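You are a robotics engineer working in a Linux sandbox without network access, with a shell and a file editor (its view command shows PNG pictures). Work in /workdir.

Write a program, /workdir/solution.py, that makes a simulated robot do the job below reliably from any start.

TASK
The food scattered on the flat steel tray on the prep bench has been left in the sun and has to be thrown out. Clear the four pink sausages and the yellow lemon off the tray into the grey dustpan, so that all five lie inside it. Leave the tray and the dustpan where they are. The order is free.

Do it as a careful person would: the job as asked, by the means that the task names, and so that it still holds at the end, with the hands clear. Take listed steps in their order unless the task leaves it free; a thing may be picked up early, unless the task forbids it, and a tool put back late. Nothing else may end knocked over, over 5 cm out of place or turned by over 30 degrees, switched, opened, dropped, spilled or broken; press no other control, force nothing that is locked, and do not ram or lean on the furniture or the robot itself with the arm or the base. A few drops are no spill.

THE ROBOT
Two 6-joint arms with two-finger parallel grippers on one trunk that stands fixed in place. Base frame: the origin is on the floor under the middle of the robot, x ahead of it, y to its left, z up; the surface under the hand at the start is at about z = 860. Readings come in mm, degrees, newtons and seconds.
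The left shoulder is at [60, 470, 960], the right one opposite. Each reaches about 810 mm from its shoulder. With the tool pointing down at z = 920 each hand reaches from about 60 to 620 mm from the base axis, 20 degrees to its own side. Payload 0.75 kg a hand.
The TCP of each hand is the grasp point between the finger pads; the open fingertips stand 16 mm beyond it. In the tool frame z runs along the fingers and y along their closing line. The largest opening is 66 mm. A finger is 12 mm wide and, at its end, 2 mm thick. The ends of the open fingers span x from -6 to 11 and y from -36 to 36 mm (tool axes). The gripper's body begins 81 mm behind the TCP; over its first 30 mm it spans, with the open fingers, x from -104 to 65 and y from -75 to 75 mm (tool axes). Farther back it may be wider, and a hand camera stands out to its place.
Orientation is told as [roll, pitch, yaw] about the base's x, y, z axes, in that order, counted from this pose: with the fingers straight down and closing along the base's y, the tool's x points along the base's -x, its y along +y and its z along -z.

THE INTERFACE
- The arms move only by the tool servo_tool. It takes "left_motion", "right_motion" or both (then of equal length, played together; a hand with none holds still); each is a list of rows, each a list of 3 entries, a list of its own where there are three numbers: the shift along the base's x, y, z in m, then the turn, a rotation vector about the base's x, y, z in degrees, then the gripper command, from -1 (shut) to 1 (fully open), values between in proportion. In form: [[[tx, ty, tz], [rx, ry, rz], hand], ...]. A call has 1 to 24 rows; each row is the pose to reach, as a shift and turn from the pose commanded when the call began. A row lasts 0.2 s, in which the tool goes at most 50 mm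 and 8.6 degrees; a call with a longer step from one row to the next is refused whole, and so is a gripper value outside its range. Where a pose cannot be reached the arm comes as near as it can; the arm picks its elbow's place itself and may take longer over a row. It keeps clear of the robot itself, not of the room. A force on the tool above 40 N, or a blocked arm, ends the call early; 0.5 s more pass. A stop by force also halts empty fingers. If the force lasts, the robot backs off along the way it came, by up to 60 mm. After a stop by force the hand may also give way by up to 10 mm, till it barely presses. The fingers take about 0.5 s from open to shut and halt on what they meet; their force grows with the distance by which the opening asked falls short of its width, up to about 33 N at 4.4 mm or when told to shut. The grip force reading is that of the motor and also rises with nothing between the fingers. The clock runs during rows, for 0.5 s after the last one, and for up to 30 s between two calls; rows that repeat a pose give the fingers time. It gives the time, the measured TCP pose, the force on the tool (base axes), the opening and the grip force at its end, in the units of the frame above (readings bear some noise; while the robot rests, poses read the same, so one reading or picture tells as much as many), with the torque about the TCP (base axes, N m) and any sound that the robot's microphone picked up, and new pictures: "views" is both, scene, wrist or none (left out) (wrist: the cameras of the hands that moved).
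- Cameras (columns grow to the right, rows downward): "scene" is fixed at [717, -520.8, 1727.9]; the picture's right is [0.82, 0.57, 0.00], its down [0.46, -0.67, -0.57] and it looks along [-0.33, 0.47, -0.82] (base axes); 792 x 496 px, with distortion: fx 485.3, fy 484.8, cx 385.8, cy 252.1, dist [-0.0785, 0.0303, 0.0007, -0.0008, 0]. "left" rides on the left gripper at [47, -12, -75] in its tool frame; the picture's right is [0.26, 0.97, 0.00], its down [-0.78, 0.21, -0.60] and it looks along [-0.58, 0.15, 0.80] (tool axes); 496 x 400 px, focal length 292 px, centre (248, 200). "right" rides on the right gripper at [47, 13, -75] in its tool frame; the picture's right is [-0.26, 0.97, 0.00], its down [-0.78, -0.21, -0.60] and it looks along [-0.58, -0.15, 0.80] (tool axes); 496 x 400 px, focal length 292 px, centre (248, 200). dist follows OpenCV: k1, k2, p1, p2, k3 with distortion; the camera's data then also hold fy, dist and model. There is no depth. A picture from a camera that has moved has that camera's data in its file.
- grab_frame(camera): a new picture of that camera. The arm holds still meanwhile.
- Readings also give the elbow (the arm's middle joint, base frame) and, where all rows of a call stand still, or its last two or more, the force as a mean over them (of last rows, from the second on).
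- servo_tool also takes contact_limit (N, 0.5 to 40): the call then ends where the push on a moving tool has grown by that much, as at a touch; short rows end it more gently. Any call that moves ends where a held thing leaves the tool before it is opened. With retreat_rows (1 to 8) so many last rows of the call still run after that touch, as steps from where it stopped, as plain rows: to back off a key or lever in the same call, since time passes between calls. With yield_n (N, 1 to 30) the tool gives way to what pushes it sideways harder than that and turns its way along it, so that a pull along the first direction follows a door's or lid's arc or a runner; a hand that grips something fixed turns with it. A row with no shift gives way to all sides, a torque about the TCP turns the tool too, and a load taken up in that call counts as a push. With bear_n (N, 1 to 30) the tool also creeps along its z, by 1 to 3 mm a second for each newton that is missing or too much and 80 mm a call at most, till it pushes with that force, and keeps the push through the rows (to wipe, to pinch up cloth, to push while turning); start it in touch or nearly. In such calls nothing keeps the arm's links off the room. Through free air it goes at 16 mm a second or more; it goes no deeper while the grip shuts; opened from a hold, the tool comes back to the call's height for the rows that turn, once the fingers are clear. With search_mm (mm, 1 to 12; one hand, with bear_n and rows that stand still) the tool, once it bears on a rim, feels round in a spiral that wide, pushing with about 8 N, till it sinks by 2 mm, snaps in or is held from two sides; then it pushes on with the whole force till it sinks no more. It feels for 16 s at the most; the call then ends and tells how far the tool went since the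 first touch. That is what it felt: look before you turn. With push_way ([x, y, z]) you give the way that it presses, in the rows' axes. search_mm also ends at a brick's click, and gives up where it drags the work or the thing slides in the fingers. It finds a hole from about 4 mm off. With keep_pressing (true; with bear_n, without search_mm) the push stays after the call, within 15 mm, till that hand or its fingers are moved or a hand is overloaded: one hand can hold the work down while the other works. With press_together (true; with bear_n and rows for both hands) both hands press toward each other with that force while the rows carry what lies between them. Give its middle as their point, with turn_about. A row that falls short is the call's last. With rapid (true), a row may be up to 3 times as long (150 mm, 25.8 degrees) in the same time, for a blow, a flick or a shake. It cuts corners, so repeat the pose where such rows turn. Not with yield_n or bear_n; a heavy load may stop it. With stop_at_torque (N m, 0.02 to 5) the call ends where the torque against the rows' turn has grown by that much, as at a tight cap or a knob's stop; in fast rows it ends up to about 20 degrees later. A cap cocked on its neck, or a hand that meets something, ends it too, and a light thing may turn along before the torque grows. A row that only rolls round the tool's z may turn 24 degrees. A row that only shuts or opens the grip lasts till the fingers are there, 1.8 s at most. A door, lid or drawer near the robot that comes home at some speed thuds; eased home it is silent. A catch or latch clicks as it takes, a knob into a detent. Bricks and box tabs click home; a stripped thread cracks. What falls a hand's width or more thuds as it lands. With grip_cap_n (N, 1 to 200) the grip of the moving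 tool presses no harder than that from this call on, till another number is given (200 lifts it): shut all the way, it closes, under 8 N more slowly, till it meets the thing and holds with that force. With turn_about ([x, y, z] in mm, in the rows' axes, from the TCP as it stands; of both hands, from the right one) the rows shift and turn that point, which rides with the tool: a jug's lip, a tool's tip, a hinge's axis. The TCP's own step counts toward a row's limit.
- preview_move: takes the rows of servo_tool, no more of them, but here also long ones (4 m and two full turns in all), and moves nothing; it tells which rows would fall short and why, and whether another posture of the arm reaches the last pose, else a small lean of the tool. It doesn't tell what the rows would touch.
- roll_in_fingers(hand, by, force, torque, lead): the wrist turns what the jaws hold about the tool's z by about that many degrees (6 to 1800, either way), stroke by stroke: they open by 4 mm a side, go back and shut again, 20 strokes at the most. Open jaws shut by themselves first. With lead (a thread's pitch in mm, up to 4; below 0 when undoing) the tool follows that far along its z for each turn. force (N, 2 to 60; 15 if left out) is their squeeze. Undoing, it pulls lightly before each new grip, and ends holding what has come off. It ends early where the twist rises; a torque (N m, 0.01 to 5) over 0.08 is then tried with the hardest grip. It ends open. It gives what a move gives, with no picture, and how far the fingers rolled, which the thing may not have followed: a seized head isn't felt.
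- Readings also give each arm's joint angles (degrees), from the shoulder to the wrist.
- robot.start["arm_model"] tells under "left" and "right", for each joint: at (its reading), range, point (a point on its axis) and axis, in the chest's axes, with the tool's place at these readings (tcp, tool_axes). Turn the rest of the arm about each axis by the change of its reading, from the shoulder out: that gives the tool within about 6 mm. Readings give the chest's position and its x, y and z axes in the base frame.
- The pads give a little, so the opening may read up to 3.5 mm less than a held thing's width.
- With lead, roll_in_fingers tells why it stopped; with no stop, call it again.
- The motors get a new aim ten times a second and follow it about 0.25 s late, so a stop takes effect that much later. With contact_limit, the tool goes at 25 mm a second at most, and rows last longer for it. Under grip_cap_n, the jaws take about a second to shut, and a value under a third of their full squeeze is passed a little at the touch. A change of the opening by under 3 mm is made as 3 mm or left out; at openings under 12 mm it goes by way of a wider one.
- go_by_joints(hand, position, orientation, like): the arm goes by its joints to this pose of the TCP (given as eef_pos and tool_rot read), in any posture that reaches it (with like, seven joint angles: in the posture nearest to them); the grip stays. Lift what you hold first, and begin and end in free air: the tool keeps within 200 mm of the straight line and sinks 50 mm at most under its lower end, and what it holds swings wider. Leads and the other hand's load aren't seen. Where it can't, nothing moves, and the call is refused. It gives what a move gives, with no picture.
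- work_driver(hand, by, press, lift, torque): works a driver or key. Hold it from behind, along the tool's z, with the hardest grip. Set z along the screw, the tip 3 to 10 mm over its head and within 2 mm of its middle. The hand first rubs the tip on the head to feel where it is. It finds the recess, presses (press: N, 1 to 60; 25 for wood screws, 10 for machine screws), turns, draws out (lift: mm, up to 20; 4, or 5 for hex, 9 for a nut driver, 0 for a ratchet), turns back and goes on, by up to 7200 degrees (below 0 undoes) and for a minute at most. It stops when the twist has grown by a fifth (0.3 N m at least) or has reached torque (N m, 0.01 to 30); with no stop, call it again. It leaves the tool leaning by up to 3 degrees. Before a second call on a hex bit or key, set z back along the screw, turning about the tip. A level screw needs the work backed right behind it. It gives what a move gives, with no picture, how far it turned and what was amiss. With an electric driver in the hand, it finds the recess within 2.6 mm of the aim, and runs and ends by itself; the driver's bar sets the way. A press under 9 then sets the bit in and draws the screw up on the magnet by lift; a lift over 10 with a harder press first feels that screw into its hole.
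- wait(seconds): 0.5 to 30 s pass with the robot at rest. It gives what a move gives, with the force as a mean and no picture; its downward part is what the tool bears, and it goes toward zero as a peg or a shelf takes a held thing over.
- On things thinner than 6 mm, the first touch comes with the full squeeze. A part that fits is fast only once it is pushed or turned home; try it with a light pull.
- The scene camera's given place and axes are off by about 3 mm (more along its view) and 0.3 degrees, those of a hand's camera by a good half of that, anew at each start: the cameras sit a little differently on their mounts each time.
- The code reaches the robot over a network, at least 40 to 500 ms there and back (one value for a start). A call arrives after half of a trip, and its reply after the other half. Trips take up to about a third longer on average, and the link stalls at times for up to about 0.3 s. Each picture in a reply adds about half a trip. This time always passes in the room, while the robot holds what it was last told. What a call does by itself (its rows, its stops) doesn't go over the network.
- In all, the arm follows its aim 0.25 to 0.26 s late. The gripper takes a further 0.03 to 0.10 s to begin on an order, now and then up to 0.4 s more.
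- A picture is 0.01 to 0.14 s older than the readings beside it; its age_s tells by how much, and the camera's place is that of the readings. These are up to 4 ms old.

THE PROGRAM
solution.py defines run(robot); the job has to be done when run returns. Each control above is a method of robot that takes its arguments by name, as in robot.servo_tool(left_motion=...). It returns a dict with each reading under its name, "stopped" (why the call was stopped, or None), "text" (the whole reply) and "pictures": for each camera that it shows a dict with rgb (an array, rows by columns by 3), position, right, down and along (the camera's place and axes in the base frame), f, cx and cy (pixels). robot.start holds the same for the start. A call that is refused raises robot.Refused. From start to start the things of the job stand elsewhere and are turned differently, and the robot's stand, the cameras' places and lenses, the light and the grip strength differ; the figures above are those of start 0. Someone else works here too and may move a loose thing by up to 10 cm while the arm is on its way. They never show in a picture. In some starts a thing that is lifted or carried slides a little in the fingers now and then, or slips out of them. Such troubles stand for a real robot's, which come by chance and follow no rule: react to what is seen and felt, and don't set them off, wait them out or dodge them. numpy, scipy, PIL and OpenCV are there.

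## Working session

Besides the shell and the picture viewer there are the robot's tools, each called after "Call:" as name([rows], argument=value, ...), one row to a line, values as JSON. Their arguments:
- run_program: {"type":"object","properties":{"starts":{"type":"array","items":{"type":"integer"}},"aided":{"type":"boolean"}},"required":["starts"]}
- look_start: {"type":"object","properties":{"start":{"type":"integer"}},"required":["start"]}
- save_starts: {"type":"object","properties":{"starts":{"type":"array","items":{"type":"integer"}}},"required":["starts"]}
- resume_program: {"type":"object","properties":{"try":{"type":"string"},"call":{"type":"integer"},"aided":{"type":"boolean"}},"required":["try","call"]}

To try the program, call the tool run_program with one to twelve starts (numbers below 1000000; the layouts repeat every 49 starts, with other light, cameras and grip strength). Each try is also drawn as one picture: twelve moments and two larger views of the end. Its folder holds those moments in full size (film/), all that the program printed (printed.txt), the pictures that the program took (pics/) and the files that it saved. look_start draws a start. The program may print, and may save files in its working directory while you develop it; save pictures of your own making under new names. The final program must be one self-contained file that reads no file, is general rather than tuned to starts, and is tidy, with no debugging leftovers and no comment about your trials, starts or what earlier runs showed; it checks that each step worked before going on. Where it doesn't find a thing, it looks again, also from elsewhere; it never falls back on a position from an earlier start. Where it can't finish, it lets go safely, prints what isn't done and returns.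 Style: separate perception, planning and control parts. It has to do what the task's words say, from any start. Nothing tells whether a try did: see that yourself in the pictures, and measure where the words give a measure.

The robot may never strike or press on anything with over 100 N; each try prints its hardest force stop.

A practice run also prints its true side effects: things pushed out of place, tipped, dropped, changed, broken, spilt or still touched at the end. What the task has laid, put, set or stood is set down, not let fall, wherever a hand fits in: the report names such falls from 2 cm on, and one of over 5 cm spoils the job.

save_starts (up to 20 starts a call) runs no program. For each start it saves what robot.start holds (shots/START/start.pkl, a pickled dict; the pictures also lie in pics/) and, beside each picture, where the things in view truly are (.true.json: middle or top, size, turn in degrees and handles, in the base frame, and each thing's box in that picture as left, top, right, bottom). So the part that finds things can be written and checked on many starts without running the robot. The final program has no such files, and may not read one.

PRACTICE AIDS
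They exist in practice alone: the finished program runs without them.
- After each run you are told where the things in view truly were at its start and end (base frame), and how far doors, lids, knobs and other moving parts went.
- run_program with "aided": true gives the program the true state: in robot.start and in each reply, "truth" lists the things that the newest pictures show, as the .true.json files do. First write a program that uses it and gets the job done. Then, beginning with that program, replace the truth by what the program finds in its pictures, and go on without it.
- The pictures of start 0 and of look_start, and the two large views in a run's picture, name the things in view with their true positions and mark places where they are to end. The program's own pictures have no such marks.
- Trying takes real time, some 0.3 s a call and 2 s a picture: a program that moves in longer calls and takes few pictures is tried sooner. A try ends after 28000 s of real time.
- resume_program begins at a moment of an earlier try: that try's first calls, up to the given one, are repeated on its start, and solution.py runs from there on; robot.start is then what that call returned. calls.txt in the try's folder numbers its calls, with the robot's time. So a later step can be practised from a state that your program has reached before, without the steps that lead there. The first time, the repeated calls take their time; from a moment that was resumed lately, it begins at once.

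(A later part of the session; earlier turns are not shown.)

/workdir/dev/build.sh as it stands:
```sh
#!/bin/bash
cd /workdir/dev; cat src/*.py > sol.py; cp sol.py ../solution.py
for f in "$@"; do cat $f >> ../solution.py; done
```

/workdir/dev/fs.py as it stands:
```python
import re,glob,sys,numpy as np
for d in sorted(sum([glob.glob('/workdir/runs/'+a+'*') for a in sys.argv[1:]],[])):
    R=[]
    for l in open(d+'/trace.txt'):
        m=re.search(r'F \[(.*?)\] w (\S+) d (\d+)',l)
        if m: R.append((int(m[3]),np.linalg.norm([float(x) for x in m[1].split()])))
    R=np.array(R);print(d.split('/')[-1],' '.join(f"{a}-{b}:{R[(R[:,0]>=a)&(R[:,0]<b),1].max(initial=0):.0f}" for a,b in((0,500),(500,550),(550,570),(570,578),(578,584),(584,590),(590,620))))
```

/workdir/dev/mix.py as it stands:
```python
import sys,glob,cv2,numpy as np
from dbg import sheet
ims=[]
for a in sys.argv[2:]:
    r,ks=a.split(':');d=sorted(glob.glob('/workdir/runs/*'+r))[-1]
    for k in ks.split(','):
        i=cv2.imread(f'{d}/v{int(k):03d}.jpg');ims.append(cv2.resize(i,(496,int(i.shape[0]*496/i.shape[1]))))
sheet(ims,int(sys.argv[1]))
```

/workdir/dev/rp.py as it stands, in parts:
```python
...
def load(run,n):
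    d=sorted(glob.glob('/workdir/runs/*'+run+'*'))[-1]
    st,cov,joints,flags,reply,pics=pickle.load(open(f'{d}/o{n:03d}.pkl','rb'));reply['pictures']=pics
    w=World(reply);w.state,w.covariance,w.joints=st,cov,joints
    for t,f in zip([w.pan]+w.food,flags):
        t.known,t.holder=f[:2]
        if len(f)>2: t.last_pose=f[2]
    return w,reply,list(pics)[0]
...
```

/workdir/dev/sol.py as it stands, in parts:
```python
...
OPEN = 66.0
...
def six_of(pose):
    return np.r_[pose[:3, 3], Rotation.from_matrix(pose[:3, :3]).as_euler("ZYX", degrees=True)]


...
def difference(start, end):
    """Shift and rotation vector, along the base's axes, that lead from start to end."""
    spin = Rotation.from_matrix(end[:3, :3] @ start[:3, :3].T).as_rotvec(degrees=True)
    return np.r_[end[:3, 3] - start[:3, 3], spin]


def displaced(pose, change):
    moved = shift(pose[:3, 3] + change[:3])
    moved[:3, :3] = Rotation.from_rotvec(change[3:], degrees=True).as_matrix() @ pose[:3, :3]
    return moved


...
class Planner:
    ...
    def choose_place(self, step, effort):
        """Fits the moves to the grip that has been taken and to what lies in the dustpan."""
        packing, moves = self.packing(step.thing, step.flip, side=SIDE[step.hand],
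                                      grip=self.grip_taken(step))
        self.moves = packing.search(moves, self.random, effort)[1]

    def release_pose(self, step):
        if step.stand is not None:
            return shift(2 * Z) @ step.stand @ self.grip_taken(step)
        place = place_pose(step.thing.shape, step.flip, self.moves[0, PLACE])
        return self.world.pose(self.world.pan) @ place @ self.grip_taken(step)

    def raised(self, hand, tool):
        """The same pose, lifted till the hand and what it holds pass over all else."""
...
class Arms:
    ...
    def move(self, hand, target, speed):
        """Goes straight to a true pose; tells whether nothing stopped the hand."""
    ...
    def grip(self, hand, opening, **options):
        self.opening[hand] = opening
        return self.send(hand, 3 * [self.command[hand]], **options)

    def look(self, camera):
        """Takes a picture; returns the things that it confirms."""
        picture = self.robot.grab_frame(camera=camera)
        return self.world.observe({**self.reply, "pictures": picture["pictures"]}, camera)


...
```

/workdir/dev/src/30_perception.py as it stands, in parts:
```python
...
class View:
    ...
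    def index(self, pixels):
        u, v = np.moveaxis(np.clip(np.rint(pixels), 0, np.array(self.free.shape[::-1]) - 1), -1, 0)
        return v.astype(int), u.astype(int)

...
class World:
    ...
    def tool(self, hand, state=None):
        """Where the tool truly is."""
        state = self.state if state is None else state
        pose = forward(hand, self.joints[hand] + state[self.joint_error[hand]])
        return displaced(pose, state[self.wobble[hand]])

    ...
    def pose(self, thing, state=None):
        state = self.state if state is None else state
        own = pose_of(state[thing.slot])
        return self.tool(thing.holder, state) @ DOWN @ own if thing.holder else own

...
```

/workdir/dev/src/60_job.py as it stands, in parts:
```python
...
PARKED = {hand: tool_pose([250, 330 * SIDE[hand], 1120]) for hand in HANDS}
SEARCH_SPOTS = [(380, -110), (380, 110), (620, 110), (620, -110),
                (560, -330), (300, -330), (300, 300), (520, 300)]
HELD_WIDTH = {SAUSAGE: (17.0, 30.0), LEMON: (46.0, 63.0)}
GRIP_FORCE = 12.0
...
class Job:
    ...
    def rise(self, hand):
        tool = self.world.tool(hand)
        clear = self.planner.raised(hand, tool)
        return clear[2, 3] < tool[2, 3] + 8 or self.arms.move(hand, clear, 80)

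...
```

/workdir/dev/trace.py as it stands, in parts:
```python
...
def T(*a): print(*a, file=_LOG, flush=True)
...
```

Call:
run_program(starts=[49,53,54,56,62,65,67,69,55,58,59,60], aided=true)

```text
start 49: the program ran to its end; ended at 281 s after 169 calls; force stops 0; side effects: none; picture: runs/015_start49/film.png
truly, at the start (base frame, mm): lemon middle [340.0, -15.0, 892.0], turned 0.0 degrees; dustpan middle [635.0, -61.0, 892.0], turned 93.0 degrees; sausage middle [350.0, -140.0, 876.0], turned 2.0 degrees; sausage middle [360.0, -80.0, 876.0], turned -2.0 degrees; sausage middle [345.0, 45.0, 876.0], turned 2.0 degrees; sausage middle [350.0, 100.0, 876.0], turned 0.0 degrees; steel tray middle [350.0, -20.0, 870.0], turned -90.0 degrees; potato middle [370.0, 280.0, 886.0], turned 0.0 degrees
truly, at the end (base frame, mm): lemon middle [558.0, 18.0, 892.0], turned 4.0 degrees; dustpan middle [635.0, -60.0, 892.0], turned 93.0 degrees; sausage middle [583.0, -55.0, 876.0], turned 0.0 degrees; sausage middle [667.0, 39.0, 877.0], turned -11.0 degrees; sausage middle [596.0, -22.0, 876.0], turned -2.0 degrees; sausage middle [671.0, 2.0, 876.0], turned -22.0 degrees; potato middle [370.0, 280.0, 886.0], turned 0.0 degrees; steel tray middle [350.0, -20.0, 870.0], turned -90.0 degrees; small enamel baking dish middle [625.0, 325.0, 890.0], turned 0.0 degrees
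truly, parts that move: middle bench drawer slides from 0 (shut) to 360 (open) mm: 0 at the start, 0 to 0 on the way, 0 at the end; dial turns from 0 (shut) to 355 (open) degrees: 0 at the start, 0 to 0 on the way, 0 at the end
The four sausages and the lemon lie in the dustpan.

start 53: the program ran to its end; ended at 269 s after 145 calls; force stops 0; side effects: none; picture: runs/015_start53/film.png
truly, at the start (base frame, mm): lemon middle [340.0, 35.0, 892.0], turned 0.0 degrees; dustpan middle [653.0, -59.0, 892.0], turned 88.0 degrees; sausage middle [350.0, -90.0, 876.0], turned 2.0 degrees; sausage middle [360.0, -30.0, 876.0], turned -2.0 degrees; sausage middle [345.0, 95.0, 876.0], turned 2.0 degrees; sausage middle [350.0, 150.0, 876.0], turned 0.0 degrees; steel tray middle [350.0, 30.0, 870.0], turned -90.0 degrees; potato middle [370.0, 330.0, 886.0], turned 0.0 degrees
truly, at the end (base frame, mm): lemon middle [613.0, 3.0, 892.0], turned -31.0 degrees; dustpan middle [654.0, -61.0, 892.0], turned 89.0 degrees; sausage middle [683.0, -43.0, 876.0], turned 4.0 degrees; sausage middle [658.0, 19.0, 876.0], turned -38.0 degrees; sausage middle [591.0, -42.0, 876.0], turned -51.0 degrees; sausage middle [708.0, 32.0, 877.0], turned -26.0 degrees; potato middle [370.0, 330.0, 886.0], turned 0.0 degrees; steel tray middle [350.0, 30.0, 870.0], turned -90.0 degrees
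truly, parts that move: middle bench drawer slides from 0 (shut) to 360 (open) mm: 0 at the start, 0 to 0 on the way, 0 at the end; dial turns from 0 (shut) to 355 (open) degrees: 0 at the start, 0 to 0 on the way, 0 at the end
The four sausages and the lemon lie in the dustpan.

start 54: the program ran to its end; ended at 242 s after 149 calls; force stops 0; side effects: none; picture: runs/015_start54/film.png
truly, at the start (base frame, mm): lemon middle [340.0, 35.0, 892.0], turned 0.0 degrees; dustpan middle [659.0, 111.0, 892.0], turned -93.0 degrees; sausage middle [350.0, -90.0, 876.0], turned 2.0 degrees; sausage middle [360.0, -30.0, 876.0], turned -2.0 degrees; sausage middle [345.0, 95.0, 876.0], turned 2.0 degrees; sausage middle [350.0, 150.0, 876.0], turned 0.0 degrees; steel tray middle [350.0, 30.0, 870.0], turned -90.0 degrees; potato middle [370.0, 330.0, 886.0], turned 0.0 degrees
truly, at the end (base frame, mm): lemon middle [588.0, 91.0, 892.0], turned 13.0 degrees; dustpan middle [659.0, 111.0, 892.0], turned -93.0 degrees; sausage middle [602.0, 9.0, 877.0], turned -4.0 degrees; sausage middle [604.0, 43.0, 876.0], turned -10.0 degrees; sausage middle [693.0, 88.0, 876.0], turned -33.0 degrees; sausage middle [683.0, 43.0, 876.0], turned -33.0 degrees; potato middle [370.0, 330.0, 886.0], turned 0.0 degrees; steel tray middle [350.0, 30.0, 870.0], turned -90.0 degrees; berry bowl middle [570.0, 535.0, 894.0], turned -90.0 degrees; small enamel baking dish middle [625.0, 375.0, 890.0], turned 0.0 degrees; serving spoon middle [330.0, 750.0, 871.0], turned -90.0 degrees
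truly, parts that move: dial turns from 0 (shut) to 355 (open) degrees: 0 at the start, 0 to 0 on the way, 0 at the end
The four sausages and the lemon lie in the dustpan.

start 56: the program ran to its end; ended at 328 s after 145 calls; force stops 0; side effects: none; picture: runs/015_start56/film.png
truly, at the start (base frame, mm): lemon middle [340.0, 35.0, 892.0], turned 0.0 degrees; dustpan middle [678.0, 96.0, 892.0], turned -88.0 degrees; sausage middle [350.0, -90.0, 876.0], turned 2.0 degrees; sausage middle [360.0, -30.0, 876.0], turned -2.0 degrees; sausage middle [345.0, 95.0, 876.0], turned 2.0 degrees; sausage middle [350.0, 150.0, 876.0], turned 0.0 degrees; potato middle [370.0, 330.0, 886.0], turned 0.0 degrees; steel tray middle [350.0, 30.0, 870.0], turned -90.0 degrees; small enamel baking dish middle [625.0, 375.0, 890.0], turned 0.0 degrees
truly, at the end (base frame, mm): lemon middle [614.0, 86.0, 892.0], turned -6.0 degrees; dustpan middle [678.0, 96.0, 892.0], turned -88.0 degrees; sausage middle [691.0, -7.0, 877.0], turned 2.0 degrees; sausage middle [623.0, 7.0, 877.0], turned 20.0 degrees; sausage middle [624.0, 35.0, 876.0], turned 16.0 degrees; sausage middle [687.0, 74.0, 876.0], turned -56.0 degrees; potato middle [370.0, 330.0, 886.0], turned 0.0 degrees; steel tray middle [350.0, 30.0, 870.0], turned -90.0 degrees; berry bowl middle [570.0, 535.0, 894.0], turned -90.0 degrees; small enamel baking dish middle [625.0, 375.0, 890.0], turned 0.0 degrees; igniter button middle [500.0, -550.0, 812.0], slid to -0.0 (shut 0.0, open 6.0); serving spoon middle [330.0, 750.0, 871.0], turned -90.0 degrees
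truly, parts that move: igniter button slides from 0 (shut) to 6 (open) mm: -0 at the start, -0 to -0 on the way, -0 at the end; dial turns from 0 (shut) to 355 (open) degrees: 0 at the start, 0 to 0 on the way, 0 at the end
The four sausages and the lemon lie in the dustpan.

start 62: the program ran to its end; ended at 199 s after 143 calls; force stops 0; side effects: none; picture: runs/015_start62/film.png
truly, at the start (base frame, mm): lemon middle [340.0, 35.0, 892.0], turned 0.0 degrees; dustpan middle [636.0, 56.0, 892.0], turned -87.0 degrees; sausage middle [350.0, -90.0, 876.0], turned 2.0 degrees; sausage middle [360.0, -30.0, 876.0], turned -2.0 degrees; sausage middle [345.0, 95.0, 876.0], turned 2.0 degrees; sausage middle [350.0, 150.0, 876.0], turned 0.0 degrees; steel tray middle [350.0, 30.0, 870.0], turned -90.0 degrees; potato middle [370.0, 330.0, 886.0], turned 0.0 degrees
truly, at the end (base frame, mm): lemon middle [571.0, -24.0, 892.0], turned -7.0 degrees; dustpan middle [636.0, 55.0, 892.0], turned -87.0 degrees; sausage middle [676.0, -7.0, 876.0], turned 13.0 degrees; sausage middle [628.0, 23.0, 876.0], turned 10.0 degrees; sausage middle [678.0, -44.0, 877.0], turned 5.0 degrees; sausage middle [605.0, 58.0, 876.0], turned 9.0 degrees; potato middle [370.0, 330.0, 886.0], turned 0.0 degrees; steel tray middle [350.0, 30.0, 870.0], turned -90.0 degrees; small enamel baking dish middle [625.0, 375.0, 890.0], turned 0.0 degrees; igniter button middle [500.0, -550.0, 812.0], slid to -0.0 (shut 0.0, open 6.0)
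truly, parts that move: dial turns from 0 (shut) to 355 (open) degrees: 0 at the start, 0 to 0 on the way, 0 at the end; igniter button slides from 0 (shut) to 6 (open) mm: -0 at the start, -0 to -0 on the way, -0 at the end
The four sausages and the lemon lie in the dustpan.

start 65: the program ran to its end; ended at 177 s after 142 calls; force stops 0; side effects: none; picture: runs/015_start65/film.png
truly, at the start (base frame, mm): lemon middle [340.0, 85.0, 892.0], turned 0.0 degrees; dustpan middle [650.0, 165.0, 892.0], turned -93.0 degrees; sausage middle [350.0, -40.0, 876.0], turned 2.0 degrees; sausage middle [360.0, 20.0, 876.0], turned -2.0 degrees; sausage middle [345.0, 145.0, 876.0], turned 2.0 degrees; sausage middle [350.0, 200.0, 876.0], turned 0.0 degrees; potato middle [370.0, 380.0, 886.0], turned 0.0 degrees; steel tray middle [350.0, 80.0, 870.0], turned -90.0 degrees; small enamel baking dish middle [625.0, 425.0, 890.0], turned 0.0 degrees
truly, at the end (base frame, mm): lemon middle [577.0, 112.0, 892.0], turned 25.0 degrees; dustpan middle [650.0, 165.0, 892.0], turned -93.0 degrees; sausage middle [631.0, 60.0, 877.0], turned -5.0 degrees; sausage middle [614.0, 174.0, 876.0], turned 3.0 degrees; sausage middle [683.0, 96.0, 876.0], turned -8.0 degrees; sausage middle [694.0, 132.0, 876.0], turned -9.0 degrees; potato middle [370.0, 380.0, 886.0], turned 0.0 degrees; steel tray middle [350.0, 80.0, 870.0], turned -90.0 degrees; igniter button middle [500.0, -500.0, 812.0], slid to -0.0 (shut 0.0, open 6.0)
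truly, parts that move: dial turns from 0 (shut) to 355 (open) degrees: 0 at the start, 0 to 0 on the way, 0 at the end; igniter button slides from 0 (shut) to 6 (open) mm: -0 at the start, -0 to -0 on the way, -0 at the end
The four sausages and the lemon lie in the dustpan.

start 67: the program ran to its end; ended at 278 s after 166 calls; force stops 0; side effects: none; picture: runs/015_start67/film.png
truly, at the start (base frame, mm): lemon middle [340.0, 35.0, 892.0], turned 0.0 degrees; dustpan middle [639.0, 71.0, 892.0], turned -91.0 degrees; sausage middle [350.0, -90.0, 876.0], turned 2.0 degrees; sausage middle [360.0, -30.0, 876.0], turned -2.0 degrees; sausage middle [345.0, 95.0, 876.0], turned 2.0 degrees; sausage middle [350.0, 150.0, 876.0], turned 0.0 degrees; potato middle [370.0, 330.0, 886.0], turned 0.0 degrees; steel tray middle [350.0, 30.0, 870.0], turned -90.0 degrees; small enamel baking dish middle [625.0, 375.0, 890.0], turned 0.0 degrees
truly, at the end (base frame, mm): lemon middle [563.0, -12.0, 893.0], turned -13.0 degrees; dustpan middle [639.0, 70.0, 892.0], turned -91.0 degrees; sausage middle [672.0, 11.0, 876.0], turned 14.0 degrees; sausage middle [637.0, 39.0, 877.0], turned 23.0 degrees; sausage middle [673.0, -28.0, 877.0], turned 6.0 degrees; sausage middle [594.0, 58.0, 876.0], turned 25.0 degrees; potato middle [370.0, 330.0, 886.0], turned 0.0 degrees; steel tray middle [350.0, 30.0, 870.0], turned -90.0 degrees; berry bowl middle [570.0, 535.0, 894.0], turned -90.0 degrees; igniter button middle [500.0, -550.0, 812.0], slid to -0.0 (shut 0.0, open 6.0); small enamel baking dish middle [625.0, 375.0, 890.0], turned 0.0 degrees
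truly, parts that move: dial turns from 0 (shut) to 355 (open) degrees: 0 at the start, 0 to 0 on the way, 0 at the end; igniter button slides from 0 (shut) to 6 (open) mm: -0 at the start, -0 to -0 on the way, -0 at the end
The four sausages and the lemon lie in the dustpan.

start 69: the program ran to its end; ended at 310 s after 167 calls; force stops 0; side effects: none; picture: runs/015_start69/film.png
truly, at the start (base frame, mm): lemon middle [340.0, 85.0, 892.0], turned 0.0 degrees; dustpan middle [679.0, 144.0, 892.0], turned -85.0 degrees; sausage middle [350.0, -40.0, 876.0], turned 2.0 degrees; sausage middle [360.0, 20.0, 876.0], turned -2.0 degrees; sausage middle [345.0, 145.0, 876.0], turned 2.0 degrees; sausage middle [350.0, 200.0, 876.0], turned 0.0 degrees; potato middle [370.0, 380.0, 886.0], turned 0.0 degrees; steel tray middle [350.0, 80.0, 870.0], turned -90.0 degrees; igniter button middle [500.0, -500.0, 812.0], slid to -0.0 (shut 0.0, open 6.0)
truly, at the end (base frame, mm): lemon middle [614.0, 51.0, 893.0], turned -10.0 degrees; dustpan middle [679.0, 144.0, 892.0], turned -85.0 degrees; sausage middle [631.0, 95.0, 876.0], turned 0.0 degrees; sausage middle [626.0, 143.0, 876.0], turned 18.0 degrees; sausage middle [712.0, 110.0, 876.0], turned -27.0 degrees; sausage middle [722.0, 56.0, 876.0], turned -15.0 degrees; potato middle [370.0, 380.0, 886.0], turned 0.0 degrees; steel tray middle [350.0, 80.0, 870.0], turned -90.0 degrees; igniter button middle [500.0, -500.0, 812.0], slid to -0.0 (shut 0.0, open 6.0); small enamel baking dish middle [625.0, 425.0, 890.0], turned 0.0 degrees
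truly, parts that move: igniter button slides from 0 (shut) to 6 (open) mm: -0 at the start, -0 to -0 on the way, -0 at the end; dial turns from 0 (shut) to 355 (open) degrees: 0 at the start, 0 to 0 on the way, 0 at the end
The four sausages and the lemon lie in the dustpan.

start 55: the program ran to its end; ended at 177 s after 140 calls; force stops 0; side effects: none; picture: runs/015_start55/film.png
truly, at the start (base frame, mm): lemon middle [340.0, 35.0, 892.0], turned 0.0 degrees; dustpan middle [633.0, 70.0, 892.0], turned 89.0 degrees; sausage middle [350.0, -90.0, 876.0], turned 2.0 degrees; sausage middle [360.0, -30.0, 876.0], turned -2.0 degrees; sausage middle [345.0, 95.0, 876.0], turned 2.0 degrees; sausage middle [350.0, 150.0, 876.0], turned 0.0 degrees; steel tray middle [350.0, 30.0, 870.0], turned -90.0 degrees; potato middle [370.0, 330.0, 886.0], turned 0.0 degrees; small enamel baking dish middle [625.0, 375.0, 890.0], turned 0.0 degrees
truly, at the end (base frame, mm): lemon middle [560.0, 137.0, 892.0], turned -31.0 degrees; dustpan middle [633.0, 70.0, 892.0], turned 89.0 degrees; sausage middle [632.0, 169.0, 877.0], turned -18.0 degrees; sausage middle [581.0, 71.0, 876.0], turned -16.0 degrees; sausage middle [660.0, 81.0, 876.0], turned -24.0 degrees; sausage middle [681.0, 114.0, 876.0], turned -31.0 degrees; potato middle [370.0, 330.0, 886.0], turned 0.0 degrees; steel tray middle [350.0, 30.0, 870.0], turned -90.0 degrees; small enamel baking dish middle [625.0, 375.0, 890.0], turned 0.0 degrees
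truly, parts that move: dial turns from 0 (shut) to 355 (open) degrees: 0 at the start, 0 to 0 on the way, 0 at the end
The four sausages and the lemon lie in the dustpan.

start 58: the program ran to its end; ended at 186 s after 146 calls; force stops 0; side effects: none; picture: runs/015_start58/film.png
truly, at the start (base frame, mm): lemon middle [340.0, 35.0, 892.0], turned 0.0 degrees; dustpan middle [665.0, 40.0, 892.0], turned 79.0 degrees; sausage middle [350.0, -90.0, 876.0], turned 2.0 degrees; sausage middle [360.0, -30.0, 876.0], turned -2.0 degrees; sausage middle [345.0, 95.0, 876.0], turned 2.0 degrees; sausage middle [350.0, 150.0, 876.0], turned 0.0 degrees; potato middle [370.0, 330.0, 886.0], turned 0.0 degrees; steel tray middle [350.0, 30.0, 870.0], turned -90.0 degrees; small enamel baking dish middle [625.0, 375.0, 890.0], turned 0.0 degrees
truly, at the end (base frame, mm): lemon middle [609.0, 144.0, 893.0], turned -30.0 degrees; dustpan middle [665.0, 40.0, 892.0], turned 79.0 degrees; sausage middle [623.0, 82.0, 876.0], turned -19.0 degrees; sausage middle [612.0, 46.0, 876.0], turned -20.0 degrees; sausage middle [717.0, 129.0, 877.0], turned -27.0 degrees; sausage middle [703.0, 79.0, 876.0], turned -50.0 degrees; potato middle [370.0, 330.0, 886.0], turned 0.0 degrees; steel tray middle [350.0, 30.0, 870.0], turned -90.0 degrees; small enamel baking dish middle [625.0, 375.0, 890.0], turned 0.0 degrees
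truly, parts that move: dial turns from 0 (shut) to 355 (open) degrees: 0 at the start, 0 to 0 on the way, 0 at the end
The four sausages and the lemon lie in the dustpan.

start 59: the program ran to its end; ended at 227 s after 172 calls; force stops 0; side effects: none; picture: runs/015_start59/film.png
truly, at the start (base frame, mm): lemon middle [340.0, 85.0, 892.0], turned 0.0 degrees; dustpan middle [659.0, 86.0, 892.0], turned 91.0 degrees; sausage middle [350.0, -40.0, 876.0], turned 2.0 degrees; sausage middle [360.0, 20.0, 876.0], turned -2.0 degrees; sausage middle [345.0, 145.0, 876.0], turned 2.0 degrees; sausage middle [350.0, 200.0, 876.0], turned 0.0 degrees; potato middle [370.0, 380.0, 886.0], turned 0.0 degrees; steel tray middle [350.0, 80.0, 870.0], turned -90.0 degrees; small enamel baking dish middle [625.0, 425.0, 890.0], turned 0.0 degrees
truly, at the end (base frame, mm): lemon middle [589.0, 165.0, 892.0], turned -11.0 degrees; dustpan middle [659.0, 86.0, 892.0], turned 91.0 degrees; sausage middle [610.0, 115.0, 876.0], turned -13.0 degrees; sausage middle [720.0, 169.0, 876.0], turned -39.0 degrees; sausage middle [606.0, 77.0, 877.0], turned -4.0 degrees; sausage middle [671.0, 145.0, 876.0], turned -70.0 degrees; potato middle [370.0, 380.0, 886.0], turned 0.0 degrees; steel tray middle [350.0, 80.0, 870.0], turned -90.0 degrees; igniter button middle [500.0, -500.0, 812.0], slid to -0.0 (shut 0.0, open 6.0)
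truly, parts that move: dial turns from 0 (shut) to 355 (open) degrees: 0 at the start, 0 to 0 on the way, 0 at the end; igniter button slides from 0 (shut) to 6 (open) mm: -0 at the start, -0 to -0 on the way, -0 at the end
The four sausages and the lemon lie in the dustpan.

start 60: the program ran to its end; ended at 215 s after 139 calls; force stops 0; side effects: none; picture: runs/015_start60/film.png
truly, at the start (base frame, mm): lemon middle [340.0, 85.0, 892.0], turned 0.0 degrees; dustpan middle [648.0, -10.0, 892.0], turned 93.0 degrees; sausage middle [350.0, -40.0, 876.0], turned 2.0 degrees; sausage middle [360.0, 20.0, 876.0], turned -2.0 degrees; sausage middle [345.0, 145.0, 876.0], turned 2.0 degrees; sausage middle [350.0, 200.0, 876.0], turned 0.0 degrees; potato middle [370.0, 380.0, 886.0], turned 0.0 degrees; steel tray middle [350.0, 80.0, 870.0], turned -90.0 degrees; small enamel baking dish middle [625.0, 425.0, 890.0], turned 0.0 degrees
truly, at the end (base frame, mm): lemon middle [570.0, -3.0, 892.0], turned -30.0 degrees; dustpan middle [648.0, -10.0, 892.0], turned 93.0 degrees; sausage middle [580.0, 65.0, 876.0], turned -40.0 degrees; sausage middle [629.0, 57.0, 876.0], turned -56.0 degrees; sausage middle [683.0, 34.0, 876.0], turned -63.0 degrees; sausage middle [702.0, 75.0, 876.0], turned -39.0 degrees; potato middle [370.0, 380.0, 886.0], turned 0.0 degrees; steel tray middle [350.0, 80.0, 870.0], turned -90.0 degrees; igniter button middle [500.0, -500.0, 812.0], slid to -0.0 (shut 0.0, open 6.0)
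truly, parts that move: dial turns from 0 (shut) to 355 (open) degrees: 0 at the start, 0 to 0 on the way, 0 at the end; igniter button slides from 0 (shut) to 6 (open) mm: -0 at the start, -0 to -0 on the way, -0 at the end
The four sausages and the lemon lie in the dustpan.
```

```bash
cd /workdir/dev; python mv.py 015; for d in ../runs/015_*; do echo "== $(basename $d) $(grep -c '  look' $d/trace.txt) $(grep -c STEP $d/trace.txt)"; grep -E "relay|-> False|X.*\[|stopped|verify|search$|left the|slip" $d/trace.txt | cut -c1-230; done
```

```text
015_start49 6-7:s(-60,-2,0) 14-15:l(6,-11,0) 14-15:s*(103,-12,-74) 48-49:l(3,5,0) 54-55:s*(-1,-6,-12) 59-60:l(0,-3,0) 64-65:l*(0,-10,-13)
015_start53 29-30:s(1,3,0) 34-35:s(-68,-17,0) 39-40:s(1,3,1)
015_start54 54-55:l*(2,-6,-15)
015_start55 15-16:s(-35,65,0) 16-17:s(-4,6,0) 40-41:l(6,-11,0)
015_start56 19-20:s(0,3,0) 49-50:l(1,-3,1) 54-55:l*(5,4,-17)
015_start58
015_start59 21-22:s*(116,9,-62) 42-43:s*(1,-8,-11) 57-58:l(1,-3,1) 62-63:l*(2,-9,-12)
015_start60 19-20:s(0,3,0)
015_start62 9-10:s(1,4,0) 38-39:l(6,-11,0) 54-55:l*(5,14,-11)
015_start65 34-35:s(1,3,0) 54-55:s(0,3,0) 54-55:l*(2,-7,-10)
015_start67 20-21:s(-13,11,2) 35-36:s(0,7,1) 44-45:l(6,-11,0) 61-62:l*(-1,7,-11)
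015_start69 12-13:s(-18,-6,0) 27-28:s(0,3,0)
== 015_start49 66 8
APPROACH -> False
APPROACH -> False
  move r to [570.  -29.5 963.7] err [-131.   -49.2   -2.4   -4.1    1.3    1.4] F [1.6 1.9 1.2] w 0.0 d 476 stopped in row 9 (right hand): the held thing left the tool; the commanded pose is now the measured one
LOWER -> False
== 015_start53 56 5
== 015_start54 56 5
== 015_start55 57 6
APPROACH -> False
== 015_start56 56 5
== 015_start58 56 5
== 015_start59 64 7
  move l to [701.5 182.9 959.8] err [-187.8  -16.7    4.    -0.6   -0.5   22. ] F [-5.6  5.7 -2.7] w 0.0 d 437 stopped in row 9 (left hand): the held thing left the tool; the commanded pose is now the measured one
LOWER -> False
APPROACH -> False
== 015_start60 56 5
== 015_start62 56 5
== 015_start65 56 5
== 015_start67 63 7
  move r to [334.8 -29.8 959.3] err [-0.1  2.   0.6  0.6  0.1  0.1] F [0.6 4.5 1.4] w 0.0 d 469 stopped in row 6 (right hand): the held thing left the tool; the commanded pose is now the measured one
LOWER -> False
APPROACH -> False
== 015_start69 64 6
  look 2 left t=0 cpu=2.9 +++++X [ 1.5  7.6 -2.3  1.9  0.4  0.7]
  look 3 right t=0 cpu=0.7 .....X [0. 0. 0. 0. 0. 0.]
VIEW [346.3 -37.2 875.8] verify
  move l to [306.5 200.2 960.3] err [ 0.7 -0.5  1.9 -0.5 -0.3  0. ] F [ 1.1 -1.4  2.1] w 0.0 d 319 stopped in row 6 (left hand): the held thing left the tool; the commanded pose is now the measured one
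LOWER -> False
```

```bash
cd /workdir/dev; python mix.py 4 015_start69:1,2,3,4 015_start49:14,15,16,17 015_start59:21,22,23,24; head -12 ../runs/015_start69/trace.txt | cut -c1-150; python fs.py 015; grep -h "search n" ../runs/015*/trace.txt | awk '{print $4,$5}' | sed 's/[a-z=]//g' | sort -k2 -n | tail -8
```

```text
  look 1 scene t=0 cpu=2.0 +X++XX 
     vs truth 0:-2,-2,0,-0 2:-4,5,-0,-0 3:-4,4,-0,1
  look 2 left t=0 cpu=2.9 +++++X [ 1.5  7.6 -2.3  1.9  0.4  0.7]
     vs truth 0:-2,-2,-0,-0 1:3,3,0,-7 2:-2,2,1,-1 3:-4,3,-0,-0 4:-2,2,-0,-1
  look 3 right t=0 cpu=0.7 .....X [0. 0. 0. 0. 0. 0.]
     vs truth 0:-2,-2,-0,-0 1:3,3,0,-7 2:-2,2,1,-1 3:-4,3,-0,-0 4:-2,2,-0,-1
  move l to [ 250.  330. 1120.] err [ 0.  -0.3 -4.9  0.3  0.4  0.1] F [ 8.3 -7.2  8.3] w 65.9 d 429 
  move r to [ 250. -330. 1120.] err [ 2.7  2.5 -7.5 -0.5  0.4  0.1] F [ 1.6 -1.2  7.4] w 65.9 d 427 
  look 4 scene t=9 cpu=2.5 ++++++ 
     vs truth 0:-2,-2,-0,-0 1:2,4,1,-4 2:-2,2,1,-1 3:-4,3,-1,-0 4:-3,3,1,0 5:-4,3,-0,2
VIEW [346.3 -37.2 875.8] verify
  move r to [ 298.5  -58.4 1050. ] err [-0.4  1.3  0.2 -0.4  0.4 -0.1] F [-4.1 -9.  -2.8] w 65.9 d 559 
015_start49 0-500:16 500-550:22 550-570:27 570-578:29 578-584:33 584-590:32 590-620:0
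015_start53 0-500:18 500-550:24 550-570:30 570-578:25 578-584:36 584-590:35 590-620:0
015_start54 0-500:16 500-550:22 550-570:30 570-578:20 578-584:33 584-590:34 590-620:0
015_start55 0-500:15 500-550:21 550-570:26 570-578:31 578-584:32 584-590:32 590-620:0
015_start56 0-500:18 500-550:22 550-570:29 570-578:0 578-584:32 584-590:36 590-620:0
015_start58 0-500:19 500-550:23 550-570:31 570-578:31 578-584:35 584-590:35 590-620:0
015_start59 0-500:20 500-550:18 550-570:31 570-578:29 578-584:31 584-590:35 590-620:0
015_start60 0-500:18 500-550:20 550-570:28 570-578:30 578-584:32 584-590:31 590-620:0
015_start62 0-500:17 500-550:6 550-570:32 570-578:32 578-584:37 584-590:36 590-620:0
015_start65 0-500:14 500-550:22 550-570:25 570-578:32 578-584:30 584-590:31 590-620:0
015_start67 0-500:19 500-550:25 550-570:27 570-578:30 578-584:38 584-590:37 590-620:0
015_start69 0-500:18 500-550:22 550-570:29 570-578:27 578-584:29 584-590:36 590-620:0
13.0 2.2
31.8 2.2
7.8 2.2
7.8 2.2
30.6 3.0
28.8 3.2
28.7 3.3
30.0 3.3
```

View /workdir/dev/m0.png

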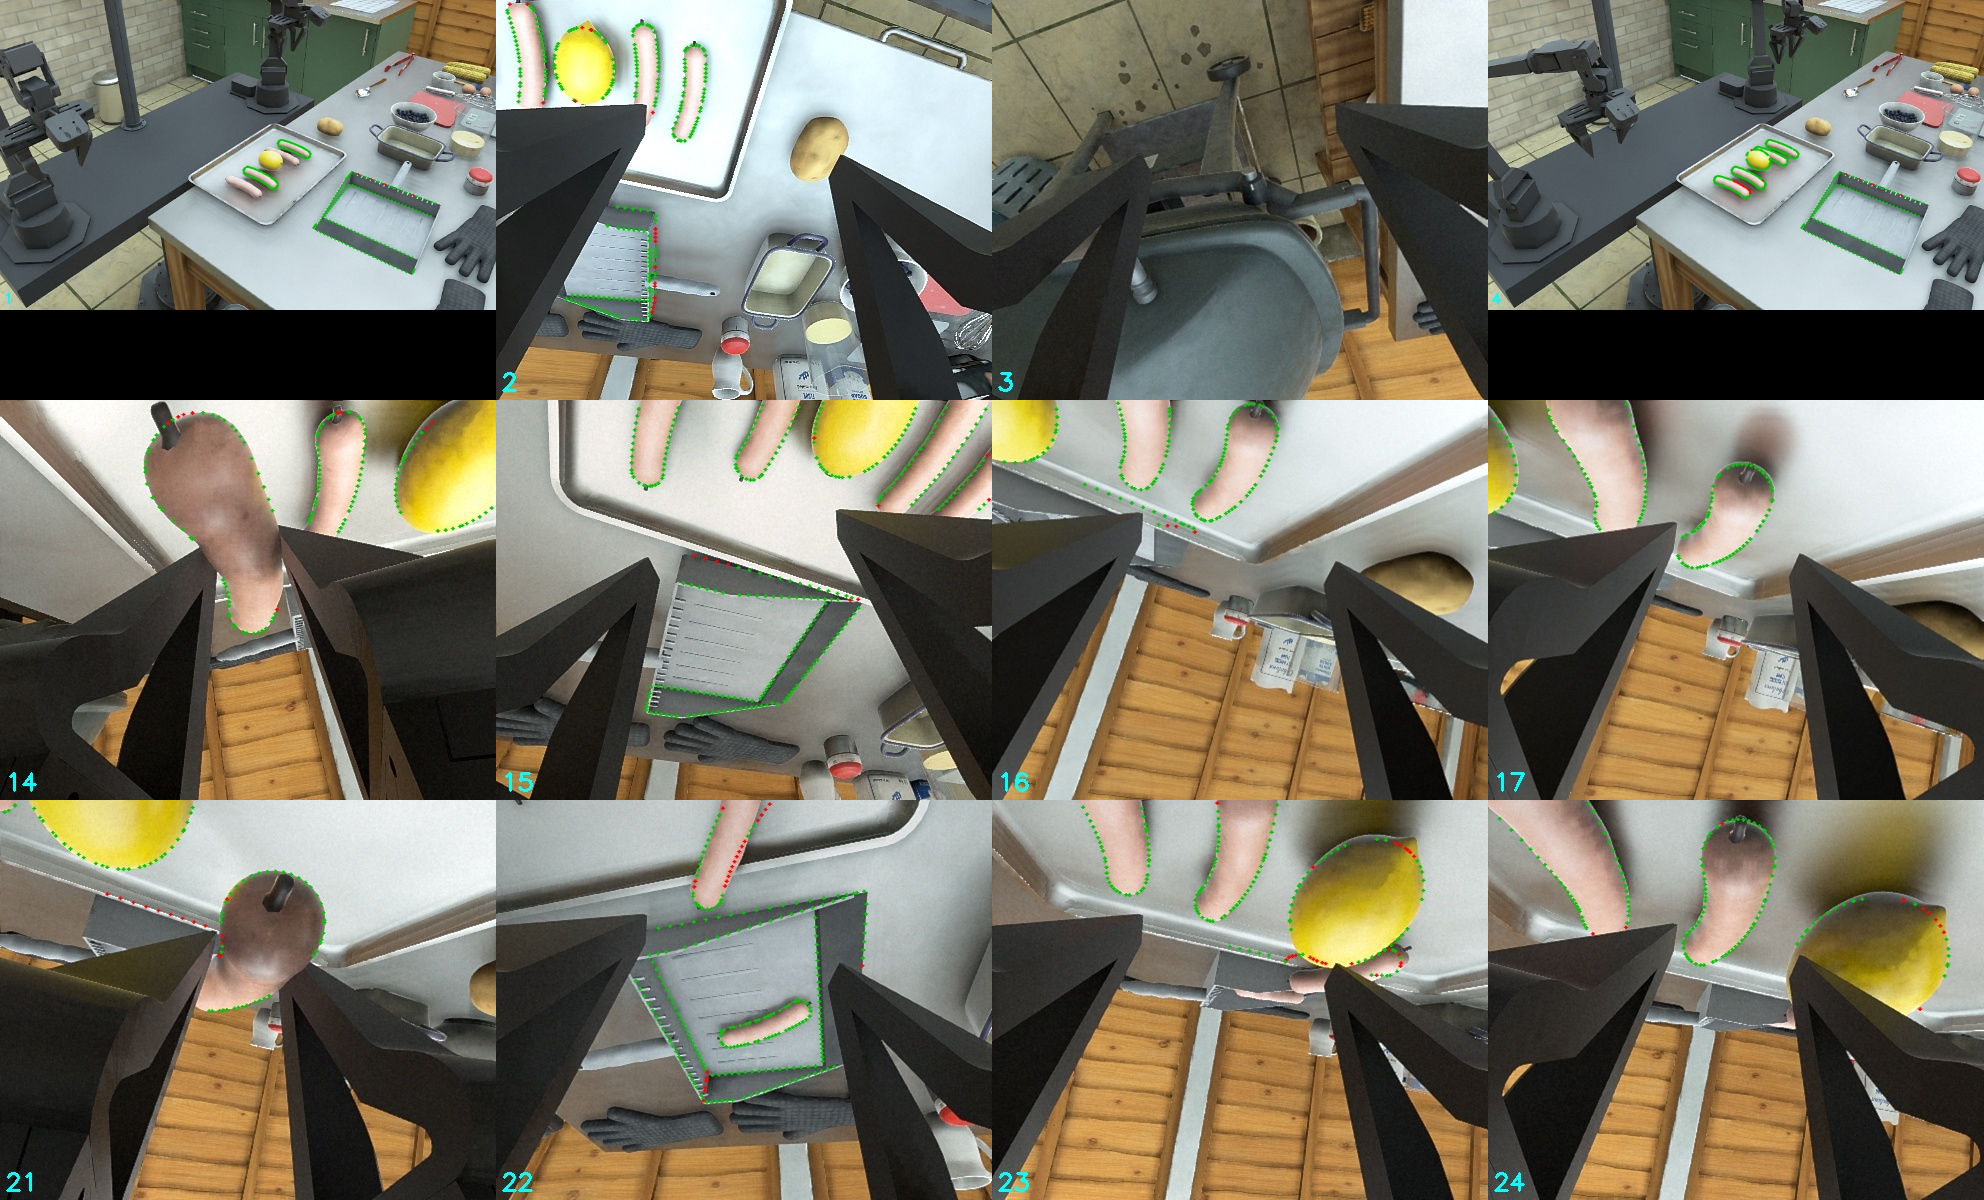

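```bash
cd /workdir/dev; cat > x5.py <<'E'

# ---- fault injection: drop each thing once on the way
MOST_STEPS = 26
_low = Job.lower; _dropped = set()
def _lower(j, step):
    if step.thing in _dropped or step.stand is not None: return _low(j, step)
    _dropped.add(step.thing); h = step.hand
    rnd = np.random.default_rng(int(abs(j.arms.robot.start['left_eef_pos'][0]) * 10) + len(_dropped))
    j.rise(h); j.arms.look(h); j.planner.choose_place(step, 0)
    a, b = j.world.tool(h), j.planner.raised(h, j.planner.release_pose(step))
    f = rnd.uniform(0.3, 0.85); j.arms.move(h, displaced(a, f * difference(a, b)), 110)
    T("DROP", step.thing.shape.name, round(f, 2), six_of(j.world.pose(step.thing)))
    j.arms.grip(h, OPEN)
    return False
Job.lower = _lower
E
python - <<'E'
p='src/60_job.py';s=open(p).read()
a=s.index('SEARCH_SPOTS =');b=s.index('HELD_WIDTH =')
s=s[:a]+'SEARCH_SPOTS = [(x, y) for y in (-90, 90, -250, 250) for x in (340, 580)]\n'+s[b:]
open(p,'w').write(s)
E
./build.sh trace.py x5.py; python - <<'E'
import pickle,numpy as np
for i in range(30):
    s=pickle.load(open(f'/workdir/shots/{i}/start.pkl','rb'))
    if abs(s['left_eef_pos'][1])>200 or abs(s['right_eef_pos'][1])>200: print(i,s['left_eef_pos'],s['right_eef_pos'])
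s=pickle.load(open('/workdir/runs/015_start69/o001.pkl','rb'))[4];print(s['left_eef_pos'],s['right_eef_pos'])
E
```

```text
11 [331.2, 256.2, 1111.2] [275.7, -91.4, 1110.1]
12 [279.2, 81.2, 1109.7] [289.4, -204.1, 1110.9]
19 [278.9, 80.8, 1110.0] [332.5, -254.4, 1110.6]
21 [289.1, 205.0, 1110.3] [285.6, -52.7, 1108.5]
[270.6, 229.0, 1166.8] [300.6, -470.5, 1158.0]
```

Call:
run_program(starts=[61,66,70,63], aided=true)

```text
start 61: the program ran to its end; ended at 459 s after 220 calls; force stops 0; side effects: none; picture: runs/016_start61/film.png
truly, at the start (base frame, mm): lemon middle [340.0, -65.0, 892.0], turned 0.0 degrees; dustpan middle [674.0, -4.0, 892.0], turned -94.0 degrees; sausage middle [350.0, -190.0, 876.0], turned 2.0 degrees; sausage middle [360.0, -130.0, 876.0], turned -2.0 degrees; sausage middle [345.0, -5.0, 876.0], turned 2.0 degrees; sausage middle [350.0, 50.0, 876.0], turned 0.0 degrees; steel tray middle [350.0, -70.0, 870.0], turned -90.0 degrees; potato middle [370.0, 230.0, 886.0], turned 0.0 degrees
truly, at the end (base frame, mm): lemon middle [593.0, -91.0, 890.0], turned 1.0 degrees; dustpan middle [674.0, -5.0, 892.0], turned -94.0 degrees; sausage middle [694.0, -106.0, 877.0], turned -1.0 degrees; sausage middle [626.0, -40.0, 876.0], turned 11.0 degrees; sausage middle [697.0, -42.0, 878.0], turned 43.0 degrees; sausage middle [622.0, 9.0, 876.0], turned 1.0 degrees; potato middle [370.0, 230.0, 886.0], turned 0.0 degrees; steel tray middle [350.0, -70.0, 870.0], turned -90.0 degrees; serving spoon middle [330.0, 650.0, 871.0], turned -90.0 degrees; berry bowl middle [570.0, 435.0, 894.0], turned -90.0 degrees; middle bench drawer middle [434.0, 370.0, 742.0], slid to 0.0 (shut 0.0, open 360.0)
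truly, parts that move: middle bench drawer slides from 0 (shut) to 360 (open) mm: 0 at the start, 0 to 0 on the way, 0 at the end; dial turns from 0 (shut) to 355 (open) degrees: 0 at the start, 0 to 0 on the way, 0 at the end
The four sausages and the lemon lie in the dustpan.

start 66: the program ran to its end; ended at 371 s after 246 calls; force stops 0; side effects: none; picture: runs/016_start66/film.png
truly, at the start (base frame, mm): lemon middle [340.0, 85.0, 892.0], turned 0.0 degrees; dustpan middle [655.0, -22.0, 892.0], turned 97.0 degrees; sausage middle [350.0, -40.0, 876.0], turned 2.0 degrees; sausage middle [360.0, 20.0, 876.0], turned -2.0 degrees; sausage middle [345.0, 145.0, 876.0], turned 2.0 degrees; sausage middle [350.0, 200.0, 876.0], turned 0.0 degrees; steel tray middle [350.0, 80.0, 870.0], turned -90.0 degrees; potato middle [370.0, 380.0, 886.0], turned 0.0 degrees
truly, at the end (base frame, mm): lemon middle [573.0, 57.0, 889.0], turned -39.0 degrees; dustpan middle [655.0, -22.0, 892.0], turned 97.0 degrees; sausage middle [657.0, -5.0, 877.0], turned -16.0 degrees; sausage middle [640.0, 59.0, 876.0], turned -40.0 degrees; sausage middle [598.0, -21.0, 876.0], turned -12.0 degrees; sausage middle [692.0, 57.0, 876.0], turned -53.0 degrees; potato middle [370.0, 380.0, 886.0], turned 0.0 degrees; steel tray middle [350.0, 80.0, 870.0], turned -90.0 degrees; igniter button middle [500.0, -500.0, 812.0], slid to -0.0 (shut 0.0, open 6.0); small enamel baking dish middle [625.0, 425.0, 890.0], turned 0.0 degrees
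truly, parts that move: middle bench drawer slides from 0 (shut) to 360 (open) mm: 0 at the start, 0 to 0 on the way, 0 at the end; dial turns from 0 (shut) to 355 (open) degrees: 0 at the start, 0 to 0 on the way, 0 at the end; igniter button slides from 0 (shut) to 6 (open) mm: -0 at the start, -0 to -0 on the way, -0 at the end
The four sausages and the lemon lie in the dustpan.

start 70: the program ran to its end; ended at 321 s after 210 calls; force stops 0; side effects: none; picture: runs/016_start70/film.png
truly, at the start (base frame, mm): lemon middle [340.0, 85.0, 892.0], turned 0.0 degrees; dustpan middle [655.0, 75.0, 892.0], turned 86.0 degrees; sausage middle [350.0, -40.0, 876.0], turned 2.0 degrees; sausage middle [360.0, 20.0, 876.0], turned -2.0 degrees; sausage middle [345.0, 145.0, 876.0], turned 2.0 degrees; sausage middle [350.0, 200.0, 876.0], turned 0.0 degrees; steel tray middle [350.0, 80.0, 870.0], turned -90.0 degrees; potato middle [370.0, 380.0, 886.0], turned 0.0 degrees
truly, at the end (base frame, mm): lemon middle [732.0, 157.0, 892.0], turned -35.0 degrees; dustpan middle [654.0, 77.0, 892.0], turned 86.0 degrees; sausage middle [641.0, 91.0, 878.0], turned -31.0 degrees; sausage middle [623.0, 163.0, 876.0], turned -51.0 degrees; sausage middle [619.0, 71.0, 877.0], turned -29.0 degrees; sausage middle [687.0, 117.0, 876.0], turned -63.0 degrees; potato middle [370.0, 380.0, 886.0], turned 0.0 degrees; steel tray middle [350.0, 80.0, 870.0], turned -90.0 degrees; igniter button middle [500.0, -500.0, 812.0], slid to -0.0 (shut 0.0, open 6.0)
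truly, parts that move: igniter button slides from 0 (shut) to 6 (open) mm: -0 at the start, -0 to -0 on the way, -0 at the end; dial turns from 0 (shut) to 355 (open) degrees: 0 at the start, 0 to 0 on the way, 0 at the end
The four sausages and the lemon lie in the dustpan.

start 63: the program ran to its end; ended at 764 s after 338 calls; force stops 0; side effects: none; picture: runs/016_start63/film.png
truly, at the start (base frame, mm): lemon middle [340.0, 85.0, 892.0], turned 0.0 degrees; dustpan middle [661.0, -77.0, 892.0], turned 94.0 degrees; sausage middle [350.0, -40.0, 876.0], turned 2.0 degrees; sausage middle [360.0, 20.0, 876.0], turned -2.0 degrees; sausage middle [345.0, 145.0, 876.0], turned 2.0 degrees; sausage middle [350.0, 200.0, 876.0], turned 0.0 degrees; steel tray middle [350.0, 80.0, 870.0], turned -90.0 degrees; potato middle [370.0, 380.0, 886.0], turned 0.0 degrees
truly, at the end (base frame, mm): lemon middle [588.0, -96.0, 892.0], turned 21.0 degrees; dustpan middle [661.0, -79.0, 892.0], turned 94.0 degrees; sausage middle [706.0, 30.0, 877.0], turned -2.0 degrees; sausage middle [612.0, -22.0, 876.0], turned 17.0 degrees; sausage middle [695.0, -55.0, 876.0], turned -15.0 degrees; sausage middle [600.0, 4.0, 878.0], turned 16.0 degrees; potato middle [370.0, 380.0, 886.0], turned 0.0 degrees; steel tray middle [350.0, 80.0, 870.0], turned -90.0 degrees; igniter button middle [500.0, -500.0, 812.0], slid to -0.0 (shut 0.0, open 6.0)
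truly, parts that move: igniter button slides from 0 (shut) to 6 (open) mm: -0 at the start, -0 to -0 on the way, -0 at the end; middle bench drawer slides from 0 (shut) to 360 (open) mm: 0 at the start, 0 to 0 on the way, 0 at the end; dial turns from 0 (shut) to 355 (open) degrees: 0 at the start, 0 to 0 on the way, 0 at the end
The four sausages and the lemon lie in the dustpan.
```

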